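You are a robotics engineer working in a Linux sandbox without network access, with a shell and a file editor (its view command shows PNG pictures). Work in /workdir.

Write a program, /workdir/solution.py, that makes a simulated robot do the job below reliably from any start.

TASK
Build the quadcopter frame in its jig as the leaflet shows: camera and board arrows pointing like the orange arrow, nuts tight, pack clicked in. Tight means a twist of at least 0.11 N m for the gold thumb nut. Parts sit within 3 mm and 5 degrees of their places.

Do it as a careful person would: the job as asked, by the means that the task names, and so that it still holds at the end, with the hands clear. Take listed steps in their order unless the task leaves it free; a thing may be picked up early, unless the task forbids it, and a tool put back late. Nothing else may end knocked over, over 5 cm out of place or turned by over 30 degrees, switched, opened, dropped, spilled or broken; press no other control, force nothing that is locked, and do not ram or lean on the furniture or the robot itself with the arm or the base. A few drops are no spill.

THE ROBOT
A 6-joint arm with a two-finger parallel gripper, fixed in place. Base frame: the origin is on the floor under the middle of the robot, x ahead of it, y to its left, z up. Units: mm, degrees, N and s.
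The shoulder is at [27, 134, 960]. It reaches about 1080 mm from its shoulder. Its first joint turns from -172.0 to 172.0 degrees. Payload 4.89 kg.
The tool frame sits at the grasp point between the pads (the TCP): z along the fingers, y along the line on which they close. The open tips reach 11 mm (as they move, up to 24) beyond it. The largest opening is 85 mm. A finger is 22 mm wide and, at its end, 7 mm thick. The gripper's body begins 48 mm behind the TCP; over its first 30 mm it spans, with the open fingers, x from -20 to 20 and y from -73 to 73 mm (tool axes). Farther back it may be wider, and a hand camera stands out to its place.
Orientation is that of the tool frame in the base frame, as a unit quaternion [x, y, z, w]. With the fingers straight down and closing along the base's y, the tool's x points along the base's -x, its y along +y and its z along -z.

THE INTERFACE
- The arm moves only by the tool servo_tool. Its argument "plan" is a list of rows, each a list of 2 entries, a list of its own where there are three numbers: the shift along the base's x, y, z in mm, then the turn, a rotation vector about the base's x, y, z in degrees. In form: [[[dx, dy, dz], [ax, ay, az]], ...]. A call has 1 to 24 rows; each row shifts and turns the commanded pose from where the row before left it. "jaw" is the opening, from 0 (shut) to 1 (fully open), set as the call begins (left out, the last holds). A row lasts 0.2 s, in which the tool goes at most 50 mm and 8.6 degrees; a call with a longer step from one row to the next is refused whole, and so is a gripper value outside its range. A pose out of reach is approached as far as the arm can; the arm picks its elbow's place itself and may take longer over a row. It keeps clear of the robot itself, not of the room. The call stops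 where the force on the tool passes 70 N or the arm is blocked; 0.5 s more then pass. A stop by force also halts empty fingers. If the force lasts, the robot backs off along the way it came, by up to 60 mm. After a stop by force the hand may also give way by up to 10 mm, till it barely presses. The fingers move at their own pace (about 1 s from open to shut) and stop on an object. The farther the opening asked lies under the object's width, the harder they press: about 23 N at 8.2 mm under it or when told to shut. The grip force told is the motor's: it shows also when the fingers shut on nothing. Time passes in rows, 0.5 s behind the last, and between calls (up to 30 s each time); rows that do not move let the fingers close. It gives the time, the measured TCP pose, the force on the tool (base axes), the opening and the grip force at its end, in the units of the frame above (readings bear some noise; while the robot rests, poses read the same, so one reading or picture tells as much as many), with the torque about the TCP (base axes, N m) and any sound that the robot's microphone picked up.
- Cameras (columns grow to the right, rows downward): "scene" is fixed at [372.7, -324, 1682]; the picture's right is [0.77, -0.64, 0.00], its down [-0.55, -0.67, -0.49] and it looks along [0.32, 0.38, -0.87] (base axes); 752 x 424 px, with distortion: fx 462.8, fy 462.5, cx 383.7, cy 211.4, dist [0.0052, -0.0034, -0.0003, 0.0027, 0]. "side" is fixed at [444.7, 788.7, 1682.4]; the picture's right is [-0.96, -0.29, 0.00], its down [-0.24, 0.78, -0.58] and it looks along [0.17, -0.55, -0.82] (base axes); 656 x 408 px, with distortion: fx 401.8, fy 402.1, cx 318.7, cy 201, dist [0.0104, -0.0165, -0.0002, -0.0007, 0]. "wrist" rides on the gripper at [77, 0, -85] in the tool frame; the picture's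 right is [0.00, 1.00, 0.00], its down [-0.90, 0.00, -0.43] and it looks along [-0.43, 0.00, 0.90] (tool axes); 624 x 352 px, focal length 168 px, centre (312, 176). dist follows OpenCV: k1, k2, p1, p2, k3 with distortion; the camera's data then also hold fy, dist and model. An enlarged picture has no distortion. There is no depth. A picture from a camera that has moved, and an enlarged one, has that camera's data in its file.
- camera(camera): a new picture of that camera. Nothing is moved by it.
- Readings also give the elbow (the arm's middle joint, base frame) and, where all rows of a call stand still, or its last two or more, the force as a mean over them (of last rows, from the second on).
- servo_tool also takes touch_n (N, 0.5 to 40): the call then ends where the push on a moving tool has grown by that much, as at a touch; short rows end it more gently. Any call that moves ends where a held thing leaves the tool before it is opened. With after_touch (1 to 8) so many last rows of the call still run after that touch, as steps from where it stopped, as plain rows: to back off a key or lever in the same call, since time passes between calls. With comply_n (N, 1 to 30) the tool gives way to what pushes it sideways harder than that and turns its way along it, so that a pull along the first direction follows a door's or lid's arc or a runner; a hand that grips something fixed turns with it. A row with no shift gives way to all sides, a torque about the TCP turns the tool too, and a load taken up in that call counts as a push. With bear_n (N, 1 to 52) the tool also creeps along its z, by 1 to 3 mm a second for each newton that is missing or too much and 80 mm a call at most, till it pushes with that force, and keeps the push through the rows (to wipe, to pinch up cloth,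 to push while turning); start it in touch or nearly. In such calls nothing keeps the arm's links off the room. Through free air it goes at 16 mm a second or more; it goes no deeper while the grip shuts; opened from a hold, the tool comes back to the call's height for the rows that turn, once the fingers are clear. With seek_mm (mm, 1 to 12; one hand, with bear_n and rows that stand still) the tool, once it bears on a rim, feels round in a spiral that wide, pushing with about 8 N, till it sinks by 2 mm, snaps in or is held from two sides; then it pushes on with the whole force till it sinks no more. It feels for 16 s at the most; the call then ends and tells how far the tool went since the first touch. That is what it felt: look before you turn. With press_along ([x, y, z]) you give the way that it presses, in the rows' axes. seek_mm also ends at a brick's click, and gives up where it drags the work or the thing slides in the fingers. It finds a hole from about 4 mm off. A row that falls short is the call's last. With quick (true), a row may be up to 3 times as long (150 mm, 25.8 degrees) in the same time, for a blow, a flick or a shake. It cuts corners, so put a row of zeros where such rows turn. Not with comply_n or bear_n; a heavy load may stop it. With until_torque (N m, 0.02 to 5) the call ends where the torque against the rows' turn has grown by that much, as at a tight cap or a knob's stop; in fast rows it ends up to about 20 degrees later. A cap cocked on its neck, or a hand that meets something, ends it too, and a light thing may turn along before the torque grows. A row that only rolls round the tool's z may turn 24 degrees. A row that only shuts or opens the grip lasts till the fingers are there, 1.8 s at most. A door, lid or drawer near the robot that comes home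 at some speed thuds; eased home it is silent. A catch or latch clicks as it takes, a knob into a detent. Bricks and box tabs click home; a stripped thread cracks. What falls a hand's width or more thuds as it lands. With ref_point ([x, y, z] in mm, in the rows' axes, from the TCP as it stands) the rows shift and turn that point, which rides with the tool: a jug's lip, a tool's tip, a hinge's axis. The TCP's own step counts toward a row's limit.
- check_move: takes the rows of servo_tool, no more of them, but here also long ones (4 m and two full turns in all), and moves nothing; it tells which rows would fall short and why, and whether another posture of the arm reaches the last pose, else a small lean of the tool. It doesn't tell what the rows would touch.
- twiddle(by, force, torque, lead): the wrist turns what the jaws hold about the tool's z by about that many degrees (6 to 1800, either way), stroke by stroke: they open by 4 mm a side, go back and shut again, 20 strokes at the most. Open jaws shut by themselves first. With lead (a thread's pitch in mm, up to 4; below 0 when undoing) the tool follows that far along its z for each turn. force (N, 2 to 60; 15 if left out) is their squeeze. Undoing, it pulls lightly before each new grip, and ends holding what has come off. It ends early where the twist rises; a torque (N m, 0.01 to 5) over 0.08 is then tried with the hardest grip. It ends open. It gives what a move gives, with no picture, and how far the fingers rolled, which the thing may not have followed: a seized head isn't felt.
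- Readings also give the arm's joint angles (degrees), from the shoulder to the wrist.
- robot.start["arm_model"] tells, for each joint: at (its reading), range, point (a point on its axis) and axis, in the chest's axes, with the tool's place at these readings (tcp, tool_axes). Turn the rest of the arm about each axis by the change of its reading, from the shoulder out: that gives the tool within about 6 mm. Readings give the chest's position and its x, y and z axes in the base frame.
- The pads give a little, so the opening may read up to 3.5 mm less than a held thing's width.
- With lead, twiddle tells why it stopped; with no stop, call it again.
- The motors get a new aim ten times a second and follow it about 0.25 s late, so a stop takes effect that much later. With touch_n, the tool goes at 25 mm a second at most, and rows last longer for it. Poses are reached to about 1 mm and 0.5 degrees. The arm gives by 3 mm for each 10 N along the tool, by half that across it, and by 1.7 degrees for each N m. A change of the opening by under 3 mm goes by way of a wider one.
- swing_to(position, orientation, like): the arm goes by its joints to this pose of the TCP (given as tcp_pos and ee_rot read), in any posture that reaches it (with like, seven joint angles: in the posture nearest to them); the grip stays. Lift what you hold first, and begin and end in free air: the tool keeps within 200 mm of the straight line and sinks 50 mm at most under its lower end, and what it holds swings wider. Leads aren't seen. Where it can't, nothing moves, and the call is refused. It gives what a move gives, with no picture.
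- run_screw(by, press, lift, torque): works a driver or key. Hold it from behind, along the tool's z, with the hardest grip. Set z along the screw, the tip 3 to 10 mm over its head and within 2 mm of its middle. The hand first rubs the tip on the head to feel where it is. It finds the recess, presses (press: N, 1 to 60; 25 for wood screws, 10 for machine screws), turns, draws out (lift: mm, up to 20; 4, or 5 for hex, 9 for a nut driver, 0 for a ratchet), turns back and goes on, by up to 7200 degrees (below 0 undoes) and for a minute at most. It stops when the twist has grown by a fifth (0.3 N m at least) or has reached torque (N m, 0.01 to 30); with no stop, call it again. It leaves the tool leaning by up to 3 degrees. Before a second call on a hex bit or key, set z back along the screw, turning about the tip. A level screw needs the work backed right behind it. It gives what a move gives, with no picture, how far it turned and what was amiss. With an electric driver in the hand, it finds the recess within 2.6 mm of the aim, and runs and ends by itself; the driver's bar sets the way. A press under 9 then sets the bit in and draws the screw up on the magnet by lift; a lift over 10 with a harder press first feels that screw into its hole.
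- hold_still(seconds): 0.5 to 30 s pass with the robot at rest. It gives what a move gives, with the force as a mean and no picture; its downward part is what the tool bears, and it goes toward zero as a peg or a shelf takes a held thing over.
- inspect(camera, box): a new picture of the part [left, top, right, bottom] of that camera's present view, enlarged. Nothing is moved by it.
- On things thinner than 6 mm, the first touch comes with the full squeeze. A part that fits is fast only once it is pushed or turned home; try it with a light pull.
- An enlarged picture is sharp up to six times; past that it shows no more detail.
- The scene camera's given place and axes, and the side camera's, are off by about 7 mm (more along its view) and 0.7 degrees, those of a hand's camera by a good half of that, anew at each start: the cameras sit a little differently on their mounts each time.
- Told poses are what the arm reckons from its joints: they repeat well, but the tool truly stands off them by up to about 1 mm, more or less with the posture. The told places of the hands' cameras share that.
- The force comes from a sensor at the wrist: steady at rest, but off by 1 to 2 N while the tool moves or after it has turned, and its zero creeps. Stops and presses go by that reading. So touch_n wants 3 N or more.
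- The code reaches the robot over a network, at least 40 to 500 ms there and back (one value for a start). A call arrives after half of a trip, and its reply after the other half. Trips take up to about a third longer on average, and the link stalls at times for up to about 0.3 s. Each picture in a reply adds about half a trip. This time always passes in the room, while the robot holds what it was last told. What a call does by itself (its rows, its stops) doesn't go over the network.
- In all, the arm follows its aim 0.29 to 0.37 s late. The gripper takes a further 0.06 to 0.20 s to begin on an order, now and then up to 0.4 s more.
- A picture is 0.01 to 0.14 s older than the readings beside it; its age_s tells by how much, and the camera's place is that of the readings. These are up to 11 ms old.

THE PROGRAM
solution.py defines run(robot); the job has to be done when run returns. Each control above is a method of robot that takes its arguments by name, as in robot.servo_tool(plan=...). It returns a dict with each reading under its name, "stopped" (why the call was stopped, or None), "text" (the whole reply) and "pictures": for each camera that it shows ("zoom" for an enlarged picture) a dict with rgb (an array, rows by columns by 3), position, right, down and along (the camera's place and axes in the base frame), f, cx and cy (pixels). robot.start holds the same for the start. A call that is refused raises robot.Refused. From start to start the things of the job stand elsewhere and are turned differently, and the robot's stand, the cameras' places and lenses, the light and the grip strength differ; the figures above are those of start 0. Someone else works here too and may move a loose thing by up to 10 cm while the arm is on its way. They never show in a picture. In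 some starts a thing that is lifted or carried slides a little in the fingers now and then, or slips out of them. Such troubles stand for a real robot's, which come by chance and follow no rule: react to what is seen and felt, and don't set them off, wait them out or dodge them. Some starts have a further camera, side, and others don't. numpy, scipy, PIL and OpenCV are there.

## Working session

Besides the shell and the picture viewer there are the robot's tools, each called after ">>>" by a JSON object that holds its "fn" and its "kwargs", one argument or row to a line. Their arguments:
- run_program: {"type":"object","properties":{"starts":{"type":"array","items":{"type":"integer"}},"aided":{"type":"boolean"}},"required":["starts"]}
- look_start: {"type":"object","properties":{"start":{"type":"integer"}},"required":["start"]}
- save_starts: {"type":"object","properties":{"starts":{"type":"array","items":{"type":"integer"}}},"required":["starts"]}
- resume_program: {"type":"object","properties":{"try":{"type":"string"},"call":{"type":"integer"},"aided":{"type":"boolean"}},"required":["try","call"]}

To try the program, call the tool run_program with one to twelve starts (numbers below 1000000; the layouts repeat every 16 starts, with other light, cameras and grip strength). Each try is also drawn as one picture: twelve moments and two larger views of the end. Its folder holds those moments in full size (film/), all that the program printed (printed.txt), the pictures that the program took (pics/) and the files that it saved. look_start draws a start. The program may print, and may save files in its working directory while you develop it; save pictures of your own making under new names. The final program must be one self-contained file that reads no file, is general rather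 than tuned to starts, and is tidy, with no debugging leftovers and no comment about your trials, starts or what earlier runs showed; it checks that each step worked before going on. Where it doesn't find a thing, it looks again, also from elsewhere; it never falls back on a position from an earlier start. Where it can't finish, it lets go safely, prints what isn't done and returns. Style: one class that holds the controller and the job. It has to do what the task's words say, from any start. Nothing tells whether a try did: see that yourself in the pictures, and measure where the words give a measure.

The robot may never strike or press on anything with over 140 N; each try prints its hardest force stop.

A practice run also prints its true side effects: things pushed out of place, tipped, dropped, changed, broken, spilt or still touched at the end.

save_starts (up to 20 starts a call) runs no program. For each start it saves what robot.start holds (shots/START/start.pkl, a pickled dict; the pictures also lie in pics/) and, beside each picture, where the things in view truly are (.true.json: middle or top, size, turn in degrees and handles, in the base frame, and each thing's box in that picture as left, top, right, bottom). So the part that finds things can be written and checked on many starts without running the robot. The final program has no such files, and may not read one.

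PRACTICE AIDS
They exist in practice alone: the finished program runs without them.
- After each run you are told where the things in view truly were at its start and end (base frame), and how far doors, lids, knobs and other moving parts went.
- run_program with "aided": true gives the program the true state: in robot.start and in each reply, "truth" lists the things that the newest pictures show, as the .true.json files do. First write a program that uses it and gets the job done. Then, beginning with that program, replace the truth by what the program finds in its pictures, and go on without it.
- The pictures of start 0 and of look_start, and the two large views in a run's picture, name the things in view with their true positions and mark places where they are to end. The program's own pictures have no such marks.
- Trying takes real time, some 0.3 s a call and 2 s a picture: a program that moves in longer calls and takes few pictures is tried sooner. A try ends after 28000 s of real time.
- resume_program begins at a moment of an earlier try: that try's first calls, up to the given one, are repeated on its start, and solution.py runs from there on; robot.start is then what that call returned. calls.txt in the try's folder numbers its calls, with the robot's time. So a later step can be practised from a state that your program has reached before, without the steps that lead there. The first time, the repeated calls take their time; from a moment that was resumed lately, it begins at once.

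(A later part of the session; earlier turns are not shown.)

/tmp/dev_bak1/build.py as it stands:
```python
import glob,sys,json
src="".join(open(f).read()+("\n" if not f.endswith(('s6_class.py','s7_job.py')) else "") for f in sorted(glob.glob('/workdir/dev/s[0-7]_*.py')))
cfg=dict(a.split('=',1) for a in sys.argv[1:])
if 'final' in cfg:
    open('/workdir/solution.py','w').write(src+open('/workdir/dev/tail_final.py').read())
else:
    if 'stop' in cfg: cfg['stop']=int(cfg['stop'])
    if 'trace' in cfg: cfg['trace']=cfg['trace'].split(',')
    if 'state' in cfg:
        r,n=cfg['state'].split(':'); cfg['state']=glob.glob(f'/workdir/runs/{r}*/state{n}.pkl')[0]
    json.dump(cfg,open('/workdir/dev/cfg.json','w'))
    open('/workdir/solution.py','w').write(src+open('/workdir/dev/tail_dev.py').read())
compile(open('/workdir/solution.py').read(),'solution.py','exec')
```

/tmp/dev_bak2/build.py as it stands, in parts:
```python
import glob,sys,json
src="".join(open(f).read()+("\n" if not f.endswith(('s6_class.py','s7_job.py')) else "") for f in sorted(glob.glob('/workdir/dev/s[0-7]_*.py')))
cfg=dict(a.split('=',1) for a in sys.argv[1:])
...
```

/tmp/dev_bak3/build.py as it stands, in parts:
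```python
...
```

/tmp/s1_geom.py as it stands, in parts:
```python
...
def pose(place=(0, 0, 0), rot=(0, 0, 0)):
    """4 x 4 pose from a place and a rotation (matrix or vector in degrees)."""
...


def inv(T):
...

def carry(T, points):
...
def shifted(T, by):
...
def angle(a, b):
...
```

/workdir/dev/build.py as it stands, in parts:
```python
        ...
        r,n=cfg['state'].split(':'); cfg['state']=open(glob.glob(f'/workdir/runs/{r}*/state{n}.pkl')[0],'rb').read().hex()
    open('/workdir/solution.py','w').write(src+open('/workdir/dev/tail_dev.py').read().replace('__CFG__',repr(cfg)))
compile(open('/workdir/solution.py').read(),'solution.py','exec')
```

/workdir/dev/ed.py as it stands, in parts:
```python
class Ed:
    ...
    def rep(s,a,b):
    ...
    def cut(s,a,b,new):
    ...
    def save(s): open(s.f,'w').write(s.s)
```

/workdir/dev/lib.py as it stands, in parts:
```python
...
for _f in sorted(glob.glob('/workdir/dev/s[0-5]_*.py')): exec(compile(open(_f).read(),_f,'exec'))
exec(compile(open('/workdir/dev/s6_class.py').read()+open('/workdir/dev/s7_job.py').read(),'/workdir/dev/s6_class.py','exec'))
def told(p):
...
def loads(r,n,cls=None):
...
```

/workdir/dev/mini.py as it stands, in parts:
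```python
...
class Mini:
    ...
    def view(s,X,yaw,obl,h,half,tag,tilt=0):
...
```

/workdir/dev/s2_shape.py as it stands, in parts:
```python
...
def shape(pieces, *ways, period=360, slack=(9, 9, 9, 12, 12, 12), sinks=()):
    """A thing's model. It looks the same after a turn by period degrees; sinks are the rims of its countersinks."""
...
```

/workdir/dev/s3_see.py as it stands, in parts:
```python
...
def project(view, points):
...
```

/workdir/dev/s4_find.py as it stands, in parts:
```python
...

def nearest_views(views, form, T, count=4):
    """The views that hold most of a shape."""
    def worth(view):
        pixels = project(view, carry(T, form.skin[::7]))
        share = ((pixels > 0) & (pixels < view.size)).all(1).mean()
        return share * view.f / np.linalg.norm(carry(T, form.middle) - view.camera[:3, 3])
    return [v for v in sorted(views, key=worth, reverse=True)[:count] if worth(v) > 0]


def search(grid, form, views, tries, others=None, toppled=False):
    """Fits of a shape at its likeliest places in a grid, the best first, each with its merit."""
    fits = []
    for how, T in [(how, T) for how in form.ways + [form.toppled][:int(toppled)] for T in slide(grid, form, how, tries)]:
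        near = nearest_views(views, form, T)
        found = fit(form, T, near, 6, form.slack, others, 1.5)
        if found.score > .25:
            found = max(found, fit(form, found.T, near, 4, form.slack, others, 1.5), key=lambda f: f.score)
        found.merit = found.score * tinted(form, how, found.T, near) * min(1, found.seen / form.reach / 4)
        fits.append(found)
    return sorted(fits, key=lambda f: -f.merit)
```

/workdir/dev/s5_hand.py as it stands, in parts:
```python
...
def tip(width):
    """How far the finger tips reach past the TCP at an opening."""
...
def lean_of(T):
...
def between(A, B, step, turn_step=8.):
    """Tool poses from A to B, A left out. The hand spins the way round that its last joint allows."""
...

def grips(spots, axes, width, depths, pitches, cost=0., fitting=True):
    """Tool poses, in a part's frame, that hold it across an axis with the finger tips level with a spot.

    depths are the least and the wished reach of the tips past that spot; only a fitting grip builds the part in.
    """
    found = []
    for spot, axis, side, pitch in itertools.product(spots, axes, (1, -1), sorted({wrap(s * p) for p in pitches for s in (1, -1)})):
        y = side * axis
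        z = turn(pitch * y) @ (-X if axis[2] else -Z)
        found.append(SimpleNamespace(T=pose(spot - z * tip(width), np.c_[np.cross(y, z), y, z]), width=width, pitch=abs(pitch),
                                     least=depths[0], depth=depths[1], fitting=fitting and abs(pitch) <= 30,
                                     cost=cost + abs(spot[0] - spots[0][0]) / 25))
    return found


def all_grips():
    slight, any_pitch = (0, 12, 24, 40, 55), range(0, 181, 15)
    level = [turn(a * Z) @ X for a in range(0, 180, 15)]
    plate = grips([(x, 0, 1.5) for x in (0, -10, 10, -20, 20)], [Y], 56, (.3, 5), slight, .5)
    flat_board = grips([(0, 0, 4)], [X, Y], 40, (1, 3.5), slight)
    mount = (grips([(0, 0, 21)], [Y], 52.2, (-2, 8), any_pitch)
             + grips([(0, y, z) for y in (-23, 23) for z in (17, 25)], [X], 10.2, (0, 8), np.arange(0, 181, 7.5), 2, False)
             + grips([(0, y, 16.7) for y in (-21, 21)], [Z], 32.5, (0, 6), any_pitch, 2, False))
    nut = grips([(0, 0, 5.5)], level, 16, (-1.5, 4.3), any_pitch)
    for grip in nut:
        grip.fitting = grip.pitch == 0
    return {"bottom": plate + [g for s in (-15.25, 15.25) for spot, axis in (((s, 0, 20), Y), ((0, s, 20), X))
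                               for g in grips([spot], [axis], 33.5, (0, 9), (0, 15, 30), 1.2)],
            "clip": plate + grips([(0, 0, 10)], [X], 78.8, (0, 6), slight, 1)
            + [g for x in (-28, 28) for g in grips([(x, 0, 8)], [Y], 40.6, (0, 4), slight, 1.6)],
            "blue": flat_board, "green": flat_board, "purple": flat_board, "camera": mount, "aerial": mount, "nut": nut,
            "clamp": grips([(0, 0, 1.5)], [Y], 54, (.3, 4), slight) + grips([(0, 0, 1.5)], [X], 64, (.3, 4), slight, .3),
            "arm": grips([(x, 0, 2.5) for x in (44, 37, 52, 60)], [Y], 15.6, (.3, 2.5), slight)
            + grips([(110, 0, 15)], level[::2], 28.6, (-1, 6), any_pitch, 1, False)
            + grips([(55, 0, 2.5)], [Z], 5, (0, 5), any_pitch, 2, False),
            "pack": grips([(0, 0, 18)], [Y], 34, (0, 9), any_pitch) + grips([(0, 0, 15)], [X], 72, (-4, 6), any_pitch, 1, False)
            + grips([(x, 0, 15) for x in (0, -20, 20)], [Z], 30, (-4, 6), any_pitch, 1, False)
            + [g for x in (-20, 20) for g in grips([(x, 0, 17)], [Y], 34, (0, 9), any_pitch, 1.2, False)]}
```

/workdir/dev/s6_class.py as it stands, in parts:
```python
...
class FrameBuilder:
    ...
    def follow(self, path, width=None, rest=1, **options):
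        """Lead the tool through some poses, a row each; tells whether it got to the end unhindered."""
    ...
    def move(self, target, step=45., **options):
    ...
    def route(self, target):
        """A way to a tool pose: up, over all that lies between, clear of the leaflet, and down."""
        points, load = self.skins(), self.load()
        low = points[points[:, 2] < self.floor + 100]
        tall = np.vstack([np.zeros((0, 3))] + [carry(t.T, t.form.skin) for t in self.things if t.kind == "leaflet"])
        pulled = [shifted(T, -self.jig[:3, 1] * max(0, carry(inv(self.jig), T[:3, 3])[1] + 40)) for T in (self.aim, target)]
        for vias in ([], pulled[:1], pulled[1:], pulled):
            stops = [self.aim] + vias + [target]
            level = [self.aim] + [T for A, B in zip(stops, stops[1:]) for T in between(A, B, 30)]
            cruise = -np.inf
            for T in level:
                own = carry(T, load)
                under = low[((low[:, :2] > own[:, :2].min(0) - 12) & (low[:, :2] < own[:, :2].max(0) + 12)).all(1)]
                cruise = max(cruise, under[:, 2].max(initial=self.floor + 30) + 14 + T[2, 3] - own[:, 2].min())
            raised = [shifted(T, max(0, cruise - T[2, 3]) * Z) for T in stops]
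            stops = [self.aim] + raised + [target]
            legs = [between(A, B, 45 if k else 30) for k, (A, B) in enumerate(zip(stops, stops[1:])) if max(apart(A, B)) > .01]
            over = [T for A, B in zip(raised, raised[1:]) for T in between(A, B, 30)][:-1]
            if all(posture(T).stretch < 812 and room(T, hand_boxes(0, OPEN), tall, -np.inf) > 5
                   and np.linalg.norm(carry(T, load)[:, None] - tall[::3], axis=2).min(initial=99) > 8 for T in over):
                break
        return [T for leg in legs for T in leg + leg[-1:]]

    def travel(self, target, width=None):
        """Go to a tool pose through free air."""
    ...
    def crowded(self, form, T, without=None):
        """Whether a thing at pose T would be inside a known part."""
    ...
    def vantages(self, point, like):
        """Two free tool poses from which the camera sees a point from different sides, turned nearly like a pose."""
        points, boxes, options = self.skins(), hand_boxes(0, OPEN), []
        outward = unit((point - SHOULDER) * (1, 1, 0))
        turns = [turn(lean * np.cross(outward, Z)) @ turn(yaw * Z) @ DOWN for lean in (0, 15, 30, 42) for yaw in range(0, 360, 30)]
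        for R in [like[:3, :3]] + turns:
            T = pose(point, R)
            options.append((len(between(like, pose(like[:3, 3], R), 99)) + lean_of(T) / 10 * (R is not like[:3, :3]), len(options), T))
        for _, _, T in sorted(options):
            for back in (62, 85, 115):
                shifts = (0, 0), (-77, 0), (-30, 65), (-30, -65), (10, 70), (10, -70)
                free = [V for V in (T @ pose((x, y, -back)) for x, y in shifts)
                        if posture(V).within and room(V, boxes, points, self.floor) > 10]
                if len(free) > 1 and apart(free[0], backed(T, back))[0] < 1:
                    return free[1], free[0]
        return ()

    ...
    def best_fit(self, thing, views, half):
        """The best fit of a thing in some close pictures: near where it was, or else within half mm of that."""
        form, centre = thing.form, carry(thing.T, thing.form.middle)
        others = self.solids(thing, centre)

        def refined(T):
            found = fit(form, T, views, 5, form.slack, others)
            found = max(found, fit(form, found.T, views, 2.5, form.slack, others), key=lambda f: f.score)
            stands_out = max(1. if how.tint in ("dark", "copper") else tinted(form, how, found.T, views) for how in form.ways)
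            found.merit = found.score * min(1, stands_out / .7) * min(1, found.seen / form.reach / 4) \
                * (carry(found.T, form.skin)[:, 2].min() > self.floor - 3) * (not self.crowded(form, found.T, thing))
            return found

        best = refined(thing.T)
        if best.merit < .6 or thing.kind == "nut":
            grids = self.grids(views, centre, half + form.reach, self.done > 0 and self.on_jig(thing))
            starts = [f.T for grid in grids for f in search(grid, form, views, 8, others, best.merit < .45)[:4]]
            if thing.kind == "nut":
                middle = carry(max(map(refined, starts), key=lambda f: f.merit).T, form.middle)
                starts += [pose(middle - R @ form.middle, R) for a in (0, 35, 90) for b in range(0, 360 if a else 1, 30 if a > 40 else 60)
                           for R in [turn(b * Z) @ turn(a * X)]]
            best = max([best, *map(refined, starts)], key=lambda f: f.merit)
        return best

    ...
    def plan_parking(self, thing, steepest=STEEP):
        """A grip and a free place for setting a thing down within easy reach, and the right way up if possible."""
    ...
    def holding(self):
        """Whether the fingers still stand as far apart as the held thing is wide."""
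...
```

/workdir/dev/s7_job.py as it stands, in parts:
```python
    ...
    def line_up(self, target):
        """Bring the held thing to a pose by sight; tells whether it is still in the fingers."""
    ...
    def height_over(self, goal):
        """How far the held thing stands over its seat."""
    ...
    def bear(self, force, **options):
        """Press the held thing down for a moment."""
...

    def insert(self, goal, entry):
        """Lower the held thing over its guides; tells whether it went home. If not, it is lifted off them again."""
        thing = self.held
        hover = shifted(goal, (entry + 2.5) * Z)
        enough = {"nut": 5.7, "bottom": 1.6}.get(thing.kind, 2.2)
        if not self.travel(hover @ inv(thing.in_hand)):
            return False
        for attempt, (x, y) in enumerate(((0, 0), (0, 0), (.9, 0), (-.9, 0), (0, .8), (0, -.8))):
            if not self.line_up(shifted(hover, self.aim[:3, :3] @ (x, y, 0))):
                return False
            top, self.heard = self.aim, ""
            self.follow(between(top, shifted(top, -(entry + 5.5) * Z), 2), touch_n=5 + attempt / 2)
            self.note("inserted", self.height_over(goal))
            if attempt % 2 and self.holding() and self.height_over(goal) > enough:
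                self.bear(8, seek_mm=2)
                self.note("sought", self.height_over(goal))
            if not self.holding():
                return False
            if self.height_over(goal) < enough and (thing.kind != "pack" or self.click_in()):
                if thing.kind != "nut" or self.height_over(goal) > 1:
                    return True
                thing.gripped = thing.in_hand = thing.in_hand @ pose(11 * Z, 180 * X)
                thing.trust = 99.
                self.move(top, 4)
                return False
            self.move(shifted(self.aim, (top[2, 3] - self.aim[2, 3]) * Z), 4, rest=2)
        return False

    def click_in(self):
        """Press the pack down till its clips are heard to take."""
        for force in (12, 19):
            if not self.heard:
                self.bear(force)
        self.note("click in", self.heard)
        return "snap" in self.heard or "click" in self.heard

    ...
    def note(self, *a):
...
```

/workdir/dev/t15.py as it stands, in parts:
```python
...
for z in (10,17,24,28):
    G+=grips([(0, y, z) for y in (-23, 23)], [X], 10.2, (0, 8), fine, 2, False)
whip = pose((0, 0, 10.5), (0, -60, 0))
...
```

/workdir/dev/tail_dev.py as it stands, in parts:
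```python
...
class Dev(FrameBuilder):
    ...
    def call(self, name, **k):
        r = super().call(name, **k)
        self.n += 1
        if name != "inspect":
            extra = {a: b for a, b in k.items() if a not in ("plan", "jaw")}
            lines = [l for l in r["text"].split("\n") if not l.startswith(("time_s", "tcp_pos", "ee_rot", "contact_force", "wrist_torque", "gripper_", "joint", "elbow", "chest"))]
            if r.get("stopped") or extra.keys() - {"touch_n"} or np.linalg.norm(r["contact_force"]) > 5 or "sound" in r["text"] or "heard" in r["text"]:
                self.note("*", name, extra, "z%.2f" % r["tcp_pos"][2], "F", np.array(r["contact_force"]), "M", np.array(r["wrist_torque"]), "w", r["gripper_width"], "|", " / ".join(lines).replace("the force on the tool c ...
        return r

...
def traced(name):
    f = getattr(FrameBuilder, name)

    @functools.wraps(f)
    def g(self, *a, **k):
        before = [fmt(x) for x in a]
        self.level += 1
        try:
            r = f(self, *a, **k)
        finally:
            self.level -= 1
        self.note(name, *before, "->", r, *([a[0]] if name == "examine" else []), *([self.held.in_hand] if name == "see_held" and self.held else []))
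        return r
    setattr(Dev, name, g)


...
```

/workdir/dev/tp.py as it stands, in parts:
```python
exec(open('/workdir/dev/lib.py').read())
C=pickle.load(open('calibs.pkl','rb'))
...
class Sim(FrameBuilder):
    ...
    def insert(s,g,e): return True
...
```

View /tmp/a.png

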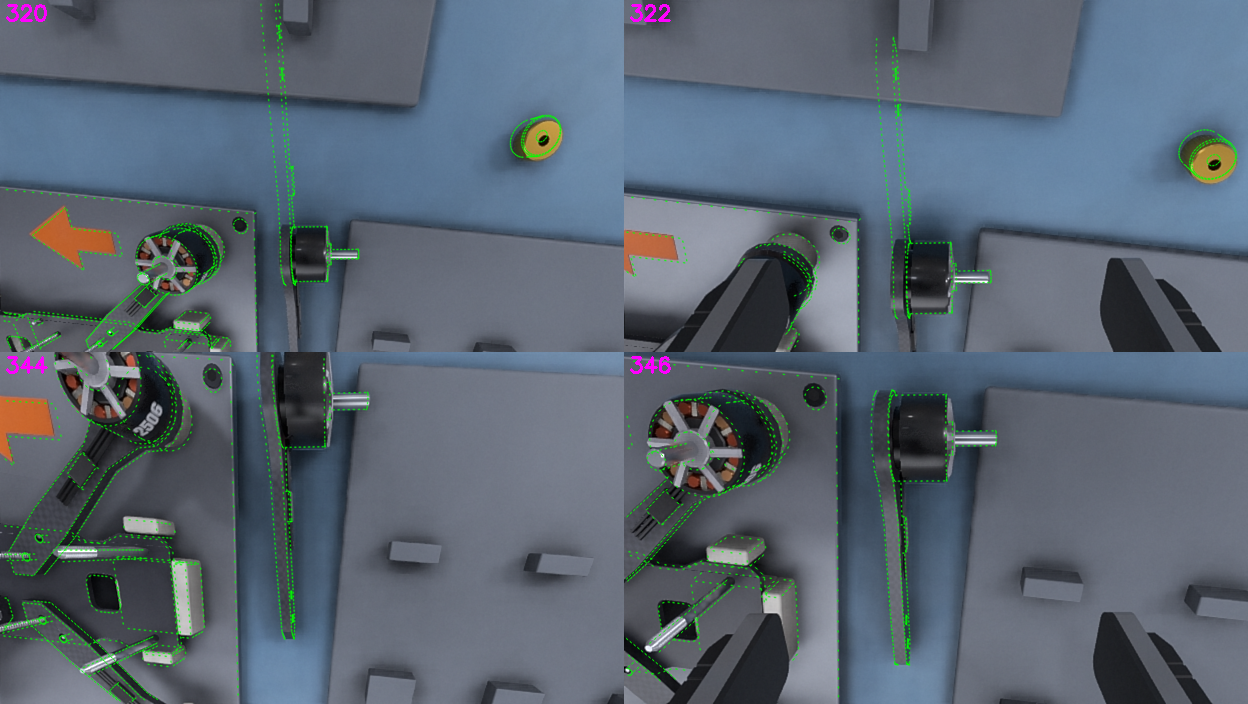

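```bash
cd /workdir/dev; cat > /tmp/e.py <<'EOF'
import sys; sys.path.insert(0,'/workdir/dev')
from ed import Ed
e=Ed('s4_find.py')
e.cut('def nearest_views','def search','''def in_sight(view, form, T):
    """The share of a shape at pose T that lies within a view."""
    pixels = project(view, carry(T, form.skin[::7]))
    return ((pixels > 0) & (pixels < view.size)).all(1).mean()


def nearest_views(views, form, T, count=4):
    """The views that hold most of a shape."""
    def worth(view):
        return in_sight(view, form, T) * view.f / np.linalg.norm(carry(T, form.middle) - view.camera[:3, 3])
    return [v for v in sorted(views, key=worth, reverse=True)[:count] if worth(v) > 0]


''')
e.save()
e=Ed('s5_hand.py')
e.rep('''def grips(spots, axes, width, depths, pitches, cost=0., fitting=True):
    """Tool poses, in a part's frame, that hold it across an axis with the finger tips level with a spot.
''','''def grips(spots, axes, width, depths, pitches, cost=0., fitting=True, aside=0.):
    """Tool poses, in a part's frame, that hold it across an axis with the finger tips level with a spot, or aside of it.
''')
e.rep('''        found.append(SimpleNamespace(T=pose(spot - z * tip(width), np.c_[np.cross(y, z), y, z]), width=width, pitch=abs(pitch),
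                                     least=depths[0], depth=depths[1], fitting=fitting and abs(pitch) <= 30,
                                     cost=cost + abs(spot[0] - spots[0][0]) / 25))
''','''        T = pose(spot, np.c_[np.cross(y, z), y, z]) @ pose((aside, 0, -tip(width)))
        found.append(SimpleNamespace(T=T, width=width, pitch=abs(pitch), least=depths[0], depth=depths[1],
                                     fitting=fitting and abs(pitch) <= 30, cost=cost + abs(spot[0] - spots[0][0]) / 25))
''')
e.rep('''    slight, any_pitch = (0, 12, 24, 40, 55), range(0, 181, 15)
''','''    slight, any_pitch, fine = (0, 12, 24, 40, 55), range(0, 181, 15), np.arange(0, 181, 7.5)
''')
e.rep("(0, 8), np.arange(0, 181, 7.5), 2, False)","(0, 8), fine, 2, False)")
e.rep('''        grip.fitting = grip.pitch == 0
''','''        grip.fitting = grip.pitch == 0
    for aside in (-7, 0, 7):
        nut += grips([(0, 0, 5.5)], [Y], 16, (-1.5, 4.3), fine, .6, False, aside)
        nut += grips([(0, 0, 5.5)], [Z], 11, (-3, 4.3), any_pitch, 3, False, aside)
''')
e.save()
e=Ed('s6_class.py')
e.rep("shifts = (0, 0), (-77, 0), (-30, 65), (-30, -65), (10, 70), (10, -70)","shifts = (0, 0), (-65, 45), (-65, -45), (-30, 65), (-30, -65), (-77, 0), (10, 70), (10, -70)")
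e.rep("initial=self.floor + 30) + 14","initial=self.floor + 38) + 14")
e.rep('''(not self.crowded(form, found.T, thing))
            return found
''','''(not self.crowded(form, found.T, thing))
            found.rank = found.merit * np.mean([in_sight(view, form, found.T) for view in views])
            return found
''')
e.rep("max(map(refined, starts), key=lambda f: f.merit).T","max(map(refined, starts), key=lambda f: f.rank).T")
e.rep("best = max([best, *map(refined, starts)], key=lambda f: f.merit)","best = max([best, *map(refined, starts)], key=lambda f: f.rank)")
e.save()
e=Ed('s7_job.py')
e.cut('    def insert(self','    def click_in','''    def insert(self, goal, entry):
        """Lower the held thing over its guides; tells whether it is on them. If not, it is lifted clear again.

        What is already threaded on is only pushed further: pulled back, it could jam and lift the frame.
        """
        thing = self.held
        hover = shifted(goal, (entry + 2.5) * Z)
        home = {"nut": 5.7, "bottom": 1.6}.get(thing.kind, 2.2)
        threaded = home if thing.kind in ("nut", "bottom", "pack") else entry - 3.5
        if not self.travel(hover @ inv(thing.in_hand)):
            return False
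        for attempt, (x, y) in enumerate(((0, 0), (0, 0), (.9, 0), (-.9, 0), (0, .8), (0, -.8))):
            if not self.line_up(shifted(hover, self.aim[:3, :3] @ (x, y, 0))):
                return False
            top, self.heard = self.aim, ""
            self.follow(between(top, shifted(top, -(entry + 5.5) * Z), 2), touch_n=5 + attempt / 2)
            self.note("inserted", self.height_over(goal))
            if self.holding() and home < self.height_over(goal) < (np.inf if attempt % 2 else threaded):
                self.bear(8, seek_mm=2)
                self.note("sought", self.height_over(goal))
            if not self.holding():
                return False
            if thing.kind == "nut" and self.height_over(goal) < 1:
                self.note("inverted nut")
                thing.gripped = thing.in_hand = thing.in_hand @ pose(11 * Z, 180 * X)
                thing.trust = 99.
                self.move(top, 4)
                return False
            if self.height_over(goal) < threaded and (thing.kind != "pack" or self.click_in()):
                return True
            self.move(shifted(self.aim, (top[2, 3] - self.aim[2, 3]) * Z), 4, rest=2)
        return False

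''')
e.save()
e=Ed('tail_dev.py')
e.rep("    f = getattr(FrameBuilder, name)\n","    f = getattr(Dev, name)\n")
e.rep("np.linalg.norm(r[\"contact_force\"]) > 5 or","np.linalg.norm(r[\"contact_force\"]) > 12 or")
e.save()
EOF
python /tmp/e.py; cat > t14.py <<'EOF'
exec(open('/workdir/dev/lib.py').read())
b=loads('021_start223',563)
t=[t for t in b.things if t.kind=='nut' and t.loose][0]
for T in (t.T,t.T@pose(11*Z,180*X)):
    t.T=T
    t0=time.time();p=b.plan_parking(t);print(p.grip.pitch,p.grip.width,p.grip.T[:3,3],p.depth,p.gap,lean_of(t.T@p.grip.T),angle(p.goal[:3,2],Z),lean_of(p.goal@p.grip.T),time.time()-t0)
EOF
python t14.py; python tp.py "[15,4,7,9,12]"
```

```text
45.0 16 [22.22  0.   17.82] 1.7977364088986183 7 44.74275258486892 21.96682193058218 23.033178620941978 0.6634936332702637
97.5 16 [25.12  0.    9.25] 4.3 7 7.2427525856549515 90.2240690620689 7.275931831598265 0.28127264976501465
15 [nut] [cli/l19] [cam/d6.6] [arm/p15] bot arm [arm/p30/l22/d5.1] arm [arm] arm [arm] arm cla blu gre/p12/l12 pur aer/l33 cam cli nut nut [nut/p30/l30/d-0.4] nut [nut/p7.5] nut pac 11s
4 [nut] [arm] [cli] bot arm arm/l13 [arm/p30/l29] arm [arm/p15] arm cla blu gre pur aer/l32 cam cli nut nut nut [nut/p52.5/l41/d-0.4] nut pac 9s
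7 [nut] [aer/p30/l11] [arm] bot/l24 arm [arm/p15] arm arm/p12/l12/d0.4 [arm/p75] [arm/p60/l41/d1.2] arm cla blu gre pur aer/l35 cam cli nut nut nut nut/l25/d2.8 pac 8s
9 [arm] [aer/p30/l9/d6.7] bot arm arm arm/l13 [arm/p15/l12] arm cla blu gre pur aer/l35 cam/p30/l29 cli nut nut nut/d0.5 nut/d-0.1 pac 7s
12 [nut] bot/l23 arm arm/l14 [arm/p60/l33/d3.8] arm [arm] arm cla blu gre pur aer/l38 cam cli nut nut nut/g4 nut/l32/d3.4 [pac/p30/l22] pac 8s
```

```bash
cd /workdir/dev; python build.py tight=0
```

```text
(no output)
```

>>> {"fn": "run_program", "kwargs": {
  "starts": [209,210,216,218,221,239,227,235]
}}

```text
start 209: the program ran to its end; ended at 909 s after 436 calls; force stops 0; side effects: none; picture: runs/022_start209/film.png
truly, at the start (base frame, mm): studded bottom plate middle [718.0, 249.0, 779.0], turned -164.0 degrees; motor arm middle [561.0, 171.0, 768.0], turned -50.0 degrees; motor arm middle [745.0, 466.0, 759.0], turned 18.0 degrees; motor arm middle [711.0, 3.0, 765.0], turned -59.0 degrees; motor arm middle [874.0, 319.0, 763.0], turned 121.0 degrees; red clamp plate middle [815.0, -202.0, 759.0], turned -90.0 degrees; blue speed controller middle [815.0, -295.0, 759.0], turned 0.0 degrees; green flight controller middle [815.0, -378.0, 759.0], turned 90.0 degrees; purple video board middle [735.0, -378.0, 759.0], turned -90.0 degrees; orange camera mount middle [662.0, -126.0, 756.0], turned -97.0 degrees; blue aerial mount middle [946.0, -265.0, 749.0], turned 154.0 degrees; clip plate middle [560.0, -168.0, 765.0], turned -98.0 degrees; gold thumb nut middle [860.0, -102.0, 745.0], turned 37.0 degrees; gold thumb nut middle [637.0, -305.0, 751.0], turned -46.0 degrees; gold thumb nut middle [869.0, -24.0, 745.0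], turned 65.0 degrees; gold thumb nut middle [557.0, -371.0, 745.0], turned -83.0 degrees
truly, at the end (base frame, mm): studded bottom plate middle [745.0, 0.0, 779.0], turned 90.0 degrees; motor arm middle [697.0, -48.0, 778.0], turned -135.0 degrees; motor arm middle [793.0, 48.0, 778.0], turned 45.0 degrees; motor arm middle [792.0, -48.0, 778.0], turned -46.0 degrees; motor arm middle [698.0, 48.0, 778.0], turned 134.0 degrees; red clamp plate middle [745.0, 0.0, 765.0], turned -90.0 degrees; blue speed controller middle [745.0, 0.0, 771.0], turned -90.0 degrees; green flight controller middle [745.0, 0.0, 779.0], turned -90.0 degrees; purple video board middle [745.0, 0.0, 787.0], turned -90.0 degrees; orange camera mount middle [745.0, -76.0, 775.0], turned -90.0 degrees; blue aerial mount middle [745.0, 98.0, 784.0], turned -90.0 degrees; clip plate middle [745.0, 0.0, 799.0], turned -90.0 degrees; gold thumb nut middle [724.0, -70.0, 804.0], turned 41.0 degrees; gold thumb nut middle [724.0, 70.0, 804.0], turned -8.0 degrees; gold thumb nut middle [766.0, 70.0, 804.0], turned 66.0 degrees; gold thumb nut middle [766.0, -70.0, 804.0], turned -56.0 degrees
The frame is built.
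done 17 calls 436 time 908.7 cpu 43.361540402

start 210: the program ran to its end; ended at 736 s after 446 calls; force stops 0; side effects: none; picture: runs/022_start210/film.png
truly, at the start (base frame, mm): studded bottom plate middle [567.0, 252.0, 767.0], turned -94.0 degrees; motor arm middle [709.0, 452.0, 779.0], turned -23.0 degrees; motor arm middle [858.0, 349.0, 765.0], turned 146.0 degrees; motor arm middle [787.0, 44.0, 765.0], turned 75.0 degrees; motor arm middle [780.0, 194.0, 772.0], turned -73.0 degrees; red clamp plate middle [815.0, -152.0, 759.0], turned -90.0 degrees; blue speed controller middle [815.0, -245.0, 759.0], turned 0.0 degrees; green flight controller middle [815.0, -328.0, 759.0], turned 90.0 degrees; purple video board middle [735.0, -328.0, 759.0], turned -90.0 degrees; orange camera mount middle [686.0, -230.0, 762.0], turned 165.0 degrees; blue aerial mount middle [908.0, -277.0, 749.0], turned -37.0 degrees; clip plate middle [578.0, -167.0, 764.0], turned -97.0 degrees; gold thumb nut middle [736.0, -424.0, 745.0], turned 95.0 degrees; gold thumb nut middle [524.0, -410.0, 745.0], turned 43.0 degrees; gold thumb nut middle [709.0, 55.0, 751.0], turned -55.0 degrees; gold thumb nut middle [721.0, -76.0, 745.0], turned -138.0 degrees
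truly, at the end (base frame, mm): studded bottom plate middle [745.0, 50.0, 779.0], turned -90.0 degrees; motor arm middle [794.0, 2.0, 778.0], turned -45.0 degrees; motor arm middle [697.0, 98.0, 778.0], turned 136.0 degrees; motor arm middle [698.0, 2.0, 778.0], turned -134.0 degrees; motor arm middle [793.0, 98.0, 778.0], turned 46.0 degrees; red clamp plate middle [746.0, 50.0, 765.0], turned -90.0 degrees; blue speed controller middle [746.0, 50.0, 771.0], turned -90.0 degrees; green flight controller middle [746.0, 50.0, 779.0], turned -90.0 degrees; purple video board middle [746.0, 50.0, 787.0], turned -90.0 degrees; orange camera mount middle [746.0, -26.0, 775.0], turned -90.0 degrees; blue aerial mount middle [745.0, 148.0, 784.0], turned -90.0 degrees; clip plate middle [746.0, 50.0, 799.0], turned -90.0 degrees; gold thumb nut middle [724.0, 120.0, 804.0], turned 139.0 degrees; gold thumb nut middle [766.0, 120.0, 804.0], turned 113.0 degrees; gold thumb nut middle [766.0, -20.0, 804.0], turned -126.0 degrees; gold thumb nut middle [724.0, -20.0, 804.0], turned -82.0 degrees
The frame is built.
done 17 calls 446 time 736.2 cpu 45.382923462

start 216: the program ran to its end; ended at 979 s after 475 calls; force stops 0; side effects: none; picture: runs/022_start216/film.png
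truly, at the start (base frame, mm): studded bottom plate middle [591.0, 204.0, 775.0], turned -90.0 degrees; motor arm middle [918.0, 377.0, 763.0], turned 63.0 degrees; motor arm middle [767.0, 57.0, 765.0], turned -64.0 degrees; motor arm middle [799.0, 350.0, 775.0], turned 50.0 degrees; motor arm middle [771.0, 230.0, 766.0], turned -163.0 degrees; red clamp plate middle [865.0, -152.0, 759.0], turned -90.0 degrees; blue speed controller middle [865.0, -245.0, 759.0], turned 0.0 degrees; green flight controller middle [865.0, -328.0, 759.0], turned 90.0 degrees; purple video board middle [785.0, -328.0, 759.0], turned -90.0 degrees; orange camera mount middle [836.0, -439.0, 756.0], turned 42.0 degrees; blue aerial mount middle [786.0, -200.0, 755.0], turned 167.0 degrees; clip plate middle [608.0, -184.0, 759.0], turned 70.0 degrees; gold thumb nut middle [838.0, 33.0, 751.0], turned 112.0 degrees; gold thumb nut middle [712.0, -122.0, 751.0], turned -131.0 degrees; gold thumb nut middle [719.0, -71.0, 747.0], turned -6.0 degrees; gold thumb nut middle [1004.0, -201.0, 745.0], turned 163.0 degrees
truly, at the end (base frame, mm): studded bottom plate middle [795.0, 50.0, 779.0], turned -90.0 degrees; motor arm middle [747.0, 98.0, 778.0], turned 135.0 degrees; motor arm middle [843.0, 98.0, 778.0], turned 45.0 degrees; motor arm middle [843.0, 2.0, 778.0], turned -44.0 degrees; motor arm middle [747.0, 2.0, 778.0], turned -135.0 degrees; red clamp plate middle [795.0, 50.0, 765.0], turned -90.0 degrees; blue speed controller middle [795.0, 50.0, 771.0], turned -90.0 degrees; green flight controller middle [795.0, 50.0, 779.0], turned -90.0 degrees; purple video board middle [795.0, 50.0, 787.0], turned -90.0 degrees; orange camera mount middle [796.0, -26.0, 775.0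], turned -90.0 degrees; blue aerial mount middle [795.0, 148.0, 784.0], turned -90.0 degrees; clip plate middle [796.0, 50.0, 799.0], turned 90.0 degrees; gold thumb nut middle [816.0, -20.0, 804.0], turned 17.0 degrees; gold thumb nut middle [774.0, 120.0, 804.0], turned -105.0 degrees; gold thumb nut middle [774.0, -20.0, 804.0], turned 19.0 degrees; gold thumb nut middle [816.0, 120.0, 804.0], turned -147.0 degrees
The frame is built.
done 17 calls 475 time 979.2 cpu 48.832216313

start 218: the program ran to its end; ended at 933 s after 535 calls; force stops 0; side effects: none; picture: runs/022_start218/film.png
truly, at the start (base frame, mm): studded bottom plate middle [642.0, 126.0, 778.0], turned -102.0 degrees; motor arm middle [784.0, 248.0, 751.0], turned -173.0 degrees; motor arm middle [754.0, 569.0, 759.0], turned 0.0 degrees; motor arm middle [776.0, 106.0, 771.0], turned -60.0 degrees; motor arm middle [761.0, 471.0, 772.0], turned -84.0 degrees; red clamp plate middle [810.0, -76.0, 759.0], turned -84.0 degrees; blue speed controller middle [820.0, -169.0, 759.0], turned 6.0 degrees; green flight controller middle [830.0, -251.0, 759.0], turned 96.0 degrees; purple video board middle [750.0, -260.0, 759.0], turned -84.0 degrees; orange camera mount middle [557.0, -307.0, 756.0], turned -93.0 degrees; blue aerial mount middle [727.0, -409.0, 749.0], turned -169.0 degrees; clip plate middle [531.0, -86.0, 760.0], turned 81.0 degrees; gold thumb nut middle [869.0, 44.0, 745.0], turned -87.0 degrees; gold thumb nut middle [812.0, -376.0, 745.0], turned -80.0 degrees; gold thumb nut middle [697.0, 34.0, 751.0], turned 77.0 degrees; yellow clip-in pack middle [623.0, -178.0, 759.0], turned 50.0 degrees
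truly, at the end (base frame, mm): studded bottom plate middle [746.0, 99.0, 779.0], turned 90.0 degrees; motor arm middle [793.0, 147.0, 778.0], turned 45.0 degrees; motor arm middle [698.0, 147.0, 778.0], turned 135.0 degrees; motor arm middle [793.0, 52.0, 778.0], turned -45.0 degrees; motor arm middle [697.0, 52.0, 778.0], turned -135.0 degrees; red clamp plate middle [745.0, 100.0, 765.0], turned -90.0 degrees; blue speed controller middle [746.0, 99.0, 771.0], turned -90.0 degrees; green flight controller middle [746.0, 99.0, 779.0], turned -90.0 degrees; purple video board middle [746.0, 99.0, 787.0], turned -90.0 degrees; orange camera mount middle [745.0, 23.0, 775.0], turned -90.0 degrees; blue aerial mount middle [746.0, 197.0, 784.0], turned -91.0 degrees; clip plate middle [746.0, 99.0, 799.0], turned 90.0 degrees; gold thumb nut middle [767.0, 169.0, 804.0], turned -78.0 degrees; gold thumb nut middle [724.0, 29.0, 804.0], turned -39.0 degrees; gold thumb nut middle [766.0, 29.0, 804.0], turned 53.0 degrees; gold thumb nut middle [725.0, 169.0, 804.0], turned 67.0 degrees
The frame is built.
done 17 calls 535 time 932.5 cpu 63.603555513

start 221: the program ran to its end; ended at 1114 s after 519 calls; force stops 0; side effects: none; picture: runs/022_start221/film.png
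truly, at the start (base frame, mm): studded bottom plate middle [588.0, 211.0, 773.0], turned 104.0 degrees; motor arm middle [850.0, 397.0, 775.0], turned 162.0 degrees; motor arm middle [777.0, 296.0, 775.0], turned 80.0 degrees; motor arm middle [737.0, -8.0, 765.0], turned -111.0 degrees; motor arm middle [884.0, -4.0, 765.0], turned -108.0 degrees; red clamp plate middle [855.0, -192.0, 759.0], turned -90.0 degrees; blue speed controller middle [855.0, -285.0, 759.0], turned 0.0 degrees; green flight controller middle [855.0, -368.0, 759.0], turned 90.0 degrees; purple video board middle [775.0, -368.0, 759.0], turned -90.0 degrees; orange camera mount middle [739.0, -268.0, 762.0], turned -156.0 degrees; blue aerial mount middle [753.0, -451.0, 750.0], turned 52.0 degrees; clip plate middle [568.0, -233.0, 757.0], turned -93.0 degrees; gold thumb nut middle [750.0, 107.0, 751.0], turned 104.0 degrees; gold thumb nut middle [925.0, 28.0, 745.0], turned -87.0 degrees; gold thumb nut middle [962.0, -417.0, 745.0], turned 133.0 degrees; gold thumb nut middle [621.0, -418.0, 745.0], turned -104.0 degrees
truly, at the end (base frame, mm): studded bottom plate middle [795.0, -1.0, 779.0], turned 90.0 degrees; motor arm middle [748.0, 48.0, 778.0], turned 135.0 degrees; motor arm middle [843.0, 47.0, 778.0], turned 45.0 degrees; motor arm middle [747.0, -48.0, 778.0], turned -135.0 degrees; motor arm middle [843.0, -48.0, 778.0], turned -45.0 degrees; red clamp plate middle [795.0, 0.0, 765.0], turned -90.0 degrees; blue speed controller middle [795.0, 0.0, 771.0], turned -90.0 degrees; green flight controller middle [795.0, 0.0, 779.0], turned -90.0 degrees; purple video board middle [795.0, 0.0, 787.0], turned -90.0 degrees; orange camera mount middle [794.0, -77.0,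 775.0], turned -90.0 degrees; blue aerial mount middle [796.0, 97.0, 784.0], turned -90.0 degrees; clip plate middle [795.0, 0.0, 799.0], turned -90.0 degrees; gold thumb nut middle [816.0, -71.0, 804.0], turned 62.0 degrees; gold thumb nut middle [816.0, 69.0, 804.0], turned -96.0 degrees; gold thumb nut middle [774.0, -70.0, 804.0], turned -5.0 degrees; gold thumb nut middle [774.0, 70.0, 804.0], turned -55.0 degrees
The frame is built.
done 17 calls 519 time 1114.2 cpu 59.876804301

start 239: the program ran to its end; ended at 706 s after 320 calls; force stops 0; side effects: none; picture: runs/022_start239/film.png
truly, at the start (base frame, mm): studded bottom plate middle [643.0, 123.0, 781.0], turned -89.0 degrees; motor arm middle [933.0, 436.0, 768.0], turned -35.0 degrees; motor arm middle [728.0, 381.0, 759.0], turned -90.0 degrees; motor arm middle [841.0, 251.0, 770.0], turned 122.0 degrees; motor arm middle [737.0, 176.0, 764.0], turned 92.0 degrees; red clamp plate middle [915.0, -152.0, 759.0], turned -90.0 degrees; blue speed controller middle [915.0, -245.0, 759.0], turned 0.0 degrees; green flight controller middle [915.0, -328.0, 759.0], turned 90.0 degrees; purple video board middle [835.0, -328.0, 759.0], turned -90.0 degrees; orange camera mount middle [798.0, 144.0, 761.0], turned 180.0 degrees; blue aerial mount middle [787.0, -187.0, 755.0], turned -123.0 degrees; clip plate middle [706.0, -50.0, 763.0], turned -179.0 degrees; gold thumb nut middle [941.0, 94.0, 751.0], turned 44.0 degrees; gold thumb nut middle [971.0, -228.0, 747.0], turned 90.0 degrees; gold thumb nut middle [1019.0, -314.0, 745.0], turned 93.0 degrees; gold thumb nut middle [741.0, -378.0, 751.0], turned 0.0 degrees
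truly, at the end (base frame, mm): studded bottom plate middle [845.0, 50.0, 779.0], turned -90.0 degrees; motor arm middle [1008.0, 431.0, 759.0], turned -42.0 degrees; motor arm middle [893.0, 98.0, 778.0], turned 45.0 degrees; motor arm middle [797.0, 98.0, 778.0], turned 135.0 degrees; motor arm middle [893.0, 1.0, 778.0], turned -45.0 degrees; red clamp plate middle [915.0, -152.0, 759.0], turned -90.0 degrees; blue speed controller middle [915.0, -245.0, 759.0], turned 0.0 degrees; green flight controller middle [915.0, -328.0, 759.0], turned 90.0 degrees; purple video board middle [835.0, -328.0, 759.0], turned -90.0 degrees; orange camera mount middle [663.0, 320.0, 756.0], turned 0.0 degrees; blue aerial mount middle [787.0, -187.0, 755.0], turned -123.0 degrees; clip plate middle [723.0, -464.0, 747.0], turned 0.0 degrees; gold thumb nut middle [700.0, 272.0, 745.0], turned -60.0 degrees; gold thumb nut middle [971.0, -228.0, 747.0], turned 90.0 degrees; gold thumb nut middle [1019.0, -314.0, 745.0], turned 93.0 degrees; gold thumb nut middle [741.0, -378.0, 751.0], turned 0.0 degrees
Stopped, as the arm's way is blocked. Not fitted: arm, clamp, blue, green, purple, aerial, camera, clip, nut, nut, nut, nut, pack
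done 4 calls 320 time 706.3 cpu 69.931963572

start 227: the program ran to its end; ended at 945 s after 555 calls; force stops 0; side effects: none; picture: runs/022_start227/film.png
truly, at the start (base frame, mm): studded bottom plate middle [592.0, 218.0, 781.0], turned -105.0 degrees; motor arm middle [870.0, 588.0, 759.0], turned -157.0 degrees; motor arm middle [755.0, 250.0, 751.0], turned -176.0 degrees; motor arm middle [774.0, 518.0, 765.0], turned -2.0 degrees; motor arm middle [786.0, 101.0, 769.0], turned -118.0 degrees; red clamp plate middle [865.0, -102.0, 759.0], turned -90.0 degrees; blue speed controller middle [865.0, -195.0, 759.0], turned 0.0 degrees; green flight controller middle [865.0, -278.0, 759.0], turned 90.0 degrees; purple video board middle [785.0, -278.0, 759.0], turned -90.0 degrees; orange camera mount middle [903.0, 85.0, 756.0], turned -162.0 degrees; blue aerial mount middle [1044.0, -310.0, 749.0], turned -124.0 degrees; clip plate middle [633.0, -24.0, 760.0], turned 90.0 degrees; gold thumb nut middle [764.0, 200.0, 751.0], turned -82.0 degrees; gold thumb nut middle [965.0, -231.0, 745.0], turned -131.0 degrees; gold thumb nut middle [819.0, 6.0, 751.0], turned -109.0 degrees; gold thumb nut middle [729.0, -384.0, 745.0], turned 94.0 degrees
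truly, at the end (base frame, mm): studded bottom plate middle [795.0, 100.0, 779.0], turned -90.0 degrees; motor arm middle [747.0, 53.0, 778.0], turned -135.0 degrees; motor arm middle [747.0, 148.0, 778.0], turned 135.0 degrees; motor arm middle [843.0, 52.0, 778.0], turned -45.0 degrees; motor arm middle [843.0, 148.0, 778.0], turned 45.0 degrees; red clamp plate middle [795.0, 101.0, 765.0], turned -90.0 degrees; blue speed controller middle [794.0, 101.0, 771.0], turned -90.0 degrees; green flight controller middle [794.0, 101.0, 779.0], turned -90.0 degrees; purple video board middle [795.0, 101.0, 787.0], turned -90.0 degrees; orange camera mount middle [794.0, 24.0, 775.0], turned -90.0 degrees; blue aerial mount middle [795.0, 199.0, 784.0], turned -90.0 degrees; clip plate middle [795.0, 100.0, 799.0], turned 90.0 degrees; gold thumb nut middle [816.0, 30.0, 804.0], turned 99.0 degrees; gold thumb nut middle [816.0, 170.0, 804.0], turned -21.0 degrees; gold thumb nut middle [774.0, 170.0, 804.0], turned -160.0 degrees; gold thumb nut middle [774.0, 30.0, 804.0], turned 111.0 degrees
The frame is built.
done 17 calls 555 time 944.5 cpu 56.905482874

start 235: the program ran to its end; ended at 1075 s after 547 calls; force stops 0; side effects: none; picture: runs/022_start235/film.png
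truly, at the start (base frame, mm): studded bottom plate middle [657.0, 177.0, 769.0], turned -4.0 degrees; motor arm middle [909.0, 406.0, 766.0], turned 106.0 degrees; motor arm middle [814.0, 377.0, 774.0], turned -45.0 degrees; motor arm middle [759.0, 253.0, 770.0], turned -176.0 degrees; motor arm middle [919.0, 199.0, 765.0], turned 124.0 degrees; red clamp plate middle [915.0, -206.0, 759.0], turned -90.0 degrees; blue speed controller middle [915.0, -299.0, 759.0], turned 0.0 degrees; green flight controller middle [915.0, -382.0, 759.0], turned 90.0 degrees; purple video board middle [835.0, -382.0, 759.0], turned -90.0 degrees; orange camera mount middle [855.0, -270.0, 762.0], turned 174.0 degrees; blue aerial mount middle [840.0, -467.0, 750.0], turned 137.0 degrees; clip plate middle [790.0, 23.0, 765.0], turned -55.0 degrees; gold thumb nut middle [749.0, -367.0, 751.0], turned -33.0 degrees; gold thumb nut middle [993.0, 34.0, 745.0], turned 49.0 degrees; gold thumb nut middle [792.0, -133.0, 745.0], turned 78.0 degrees; gold thumb nut middle [656.0, -261.0, 745.0], turned -112.0 degrees
truly, at the end (base frame, mm): studded bottom plate middle [845.0, -1.0, 779.0], turned -90.0 degrees; motor arm middle [798.0, 47.0, 778.0], turned 135.0 degrees; motor arm middle [798.0, -49.0, 778.0], turned -135.0 degrees; motor arm middle [893.0, 47.0, 778.0], turned 45.0 degrees; motor arm middle [893.0, -49.0, 778.0], turned -45.0 degrees; red clamp plate middle [845.0, -1.0, 765.0], turned -90.0 degrees; blue speed controller middle [845.0, -1.0, 771.0], turned -90.0 degrees; green flight controller middle [845.0, -1.0, 779.0], turned -90.0 degrees; purple video board middle [845.0, -1.0, 787.0], turned -90.0 degrees; orange camera mount middle [846.0, -77.0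, 775.0], turned -90.0 degrees; blue aerial mount middle [845.0, 97.0, 784.0], turned -90.0 degrees; clip plate middle [845.0, -1.0, 799.0], turned -90.0 degrees; gold thumb nut middle [866.0, -71.0, 804.0], turned -11.0 degrees; gold thumb nut middle [824.0, -71.0, 804.0], turned 130.0 degrees; gold thumb nut middle [824.0, 69.0, 804.0], turned 113.0 degrees; gold thumb nut middle [866.0, 69.0, 804.0], turned -83.0 degrees
The frame is built.
done 17 calls 547 time 1074.4 cpu 93.541338309
```

```bash
cd /workdir; python dev/sm.py 022
```

```text
== 022_start209
park(arm) i4.8 i4.7 STOP@95 SOUGHT-0.3 bottom| i0.7 arm| i0.5 arm| i0.9 arm| i1.2 arm| i0.5 clamp| i0.4 blue| i0.8 green| i0.5 purple| park(aer) i0.1 aerial| i-0.5 camera| i0.2 clip| i4.2 nut| i3.4 nut| i3.7 nut| i3.9 nut| [snap]@431 i0.2 pack|
== 022_start210
park(arm) park(nut) park(arm) i4.8 i4.3 STOP@129 SOUGHT0.0 bottom| i0.6 arm| i0.0 arm| i-0.5 arm| i0.1 arm| i0.1 clamp| i0.5 blue| i0.3 green| i0.1 purple| i-0.2 aerial| i0.1 camera| i-0.4 clip| i3.9 nut| i3.4 nut| i3.4 nut| i4.1 nut| [snap]@441 i-0.0 pack|
== 022_start216
park(nut) park(arm) i4.2 i4.2 STOP@121 SOUGHT-0.0 bottom| i0.8 arm| i0.5 arm| i0.5 arm| i0.4 arm| i0.5 clamp| i0.3 blue| i0.5 green| i0.5 purple| i-0.1 aerial| i0.4 camera| i-0.2 clip| i4.1 nut| i3.7 nut| park(nut) i3.8 nut| park(nut) i4.2 nut| [snap]@470 i1.1 pack|
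== 022_start218
EXFAIL(nut)@51 park(bot) park(nut) park(arm) park(nut) i0.1 bottom| SLIP@169 INSFAIL@169 ASIDE@170 i1.0 arm| park(arm) i1.3 arm| EXFAIL(arm)@230 i0.2 arm| SLIP@273 park(arm) SLIP@286 INSFAIL@286 ASIDE@287 i0.1 arm| i0.4 clamp| i0.3 blue| i0.4 green| i0.3 purple| i-0.1 aerial| i-0.5 camera| i0.1 clip| i3.8 nut| i4.0 nut| i4.1 nut| i3.9 nut| [snap]@530 i-0.1 pack|
== 022_start221
park(nut) SLIP@107 park(arm) park(arm) i4.3 i-0.4 bottom| park(arm) i0.0 arm| EXFAIL(arm)@208 i-0.2 arm| i-0.2 arm| i-0.2 arm| i0.1 clamp| i-0.2 blue| i0.1 green| i0.4 purple| i-0.3 aerial| i-0.8 camera| i-0.1 clip| i3.6 nut| i4.5 nut| i3.6 nut| park(nut) i3.7 nut| [snap]@514 i0.3 pack|
== 022_start227
park(nut) park(nut) park(arm) park(cam) i3.1 i4.1 STOP@177 SOUGHT-1.0 bottom| i0.3 arm| i0.0 arm| park(arm) i0.5 arm| park(arm) i0.4 arm| i0.4 clamp| i0.3 blue| i0.1 green| i0.2 purple| park(aer) i-0.2 aerial| i-0.0 camera| i-0.1 clip| i5.0 nut| i3.3 nut| park(nut) i3.1 nut| i4.0 nut| [snap]@550 i0.8 pack|
== 022_start235
EXFAIL(arm)@67 EXFAIL(arm)@71 EXFAIL(arm)@75 EXFAIL(arm)@79 park(cli) EXFAIL(arm)@110 EXFAIL(arm)@114 EXFAIL(arm)@118 EXFAIL(arm)@122 i0.1 bottom| i-0.3 arm| i1.3 arm| park(arm) i0.2 arm| i-0.3 arm| i0.3 clamp| i0.4 blue| i0.4 green| i0.3 purple| i-0.2 aerial| i-0.2 camera| i-0.0 clip| i3.7 nut| i3.9 nut| i4.0 nut| park(nut) i4.3 nut| park(pac) [snap]@542 i-0.0 pack|
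== 022_start239
EXFAIL(arm)@67 EXFAIL(arm)@87 EXFAIL(arm)@99 EXFAIL(arm)@103 EXFAIL(arm)@107 park(nut) park(cli) park(cam) park(arm) i3.5 i-0.2 bottom| i-0.1 arm| EXFAIL(arm)@233 park(arm) i0.3 arm| park(arm) i0.1 arm| STOP@316 STOP@318
```

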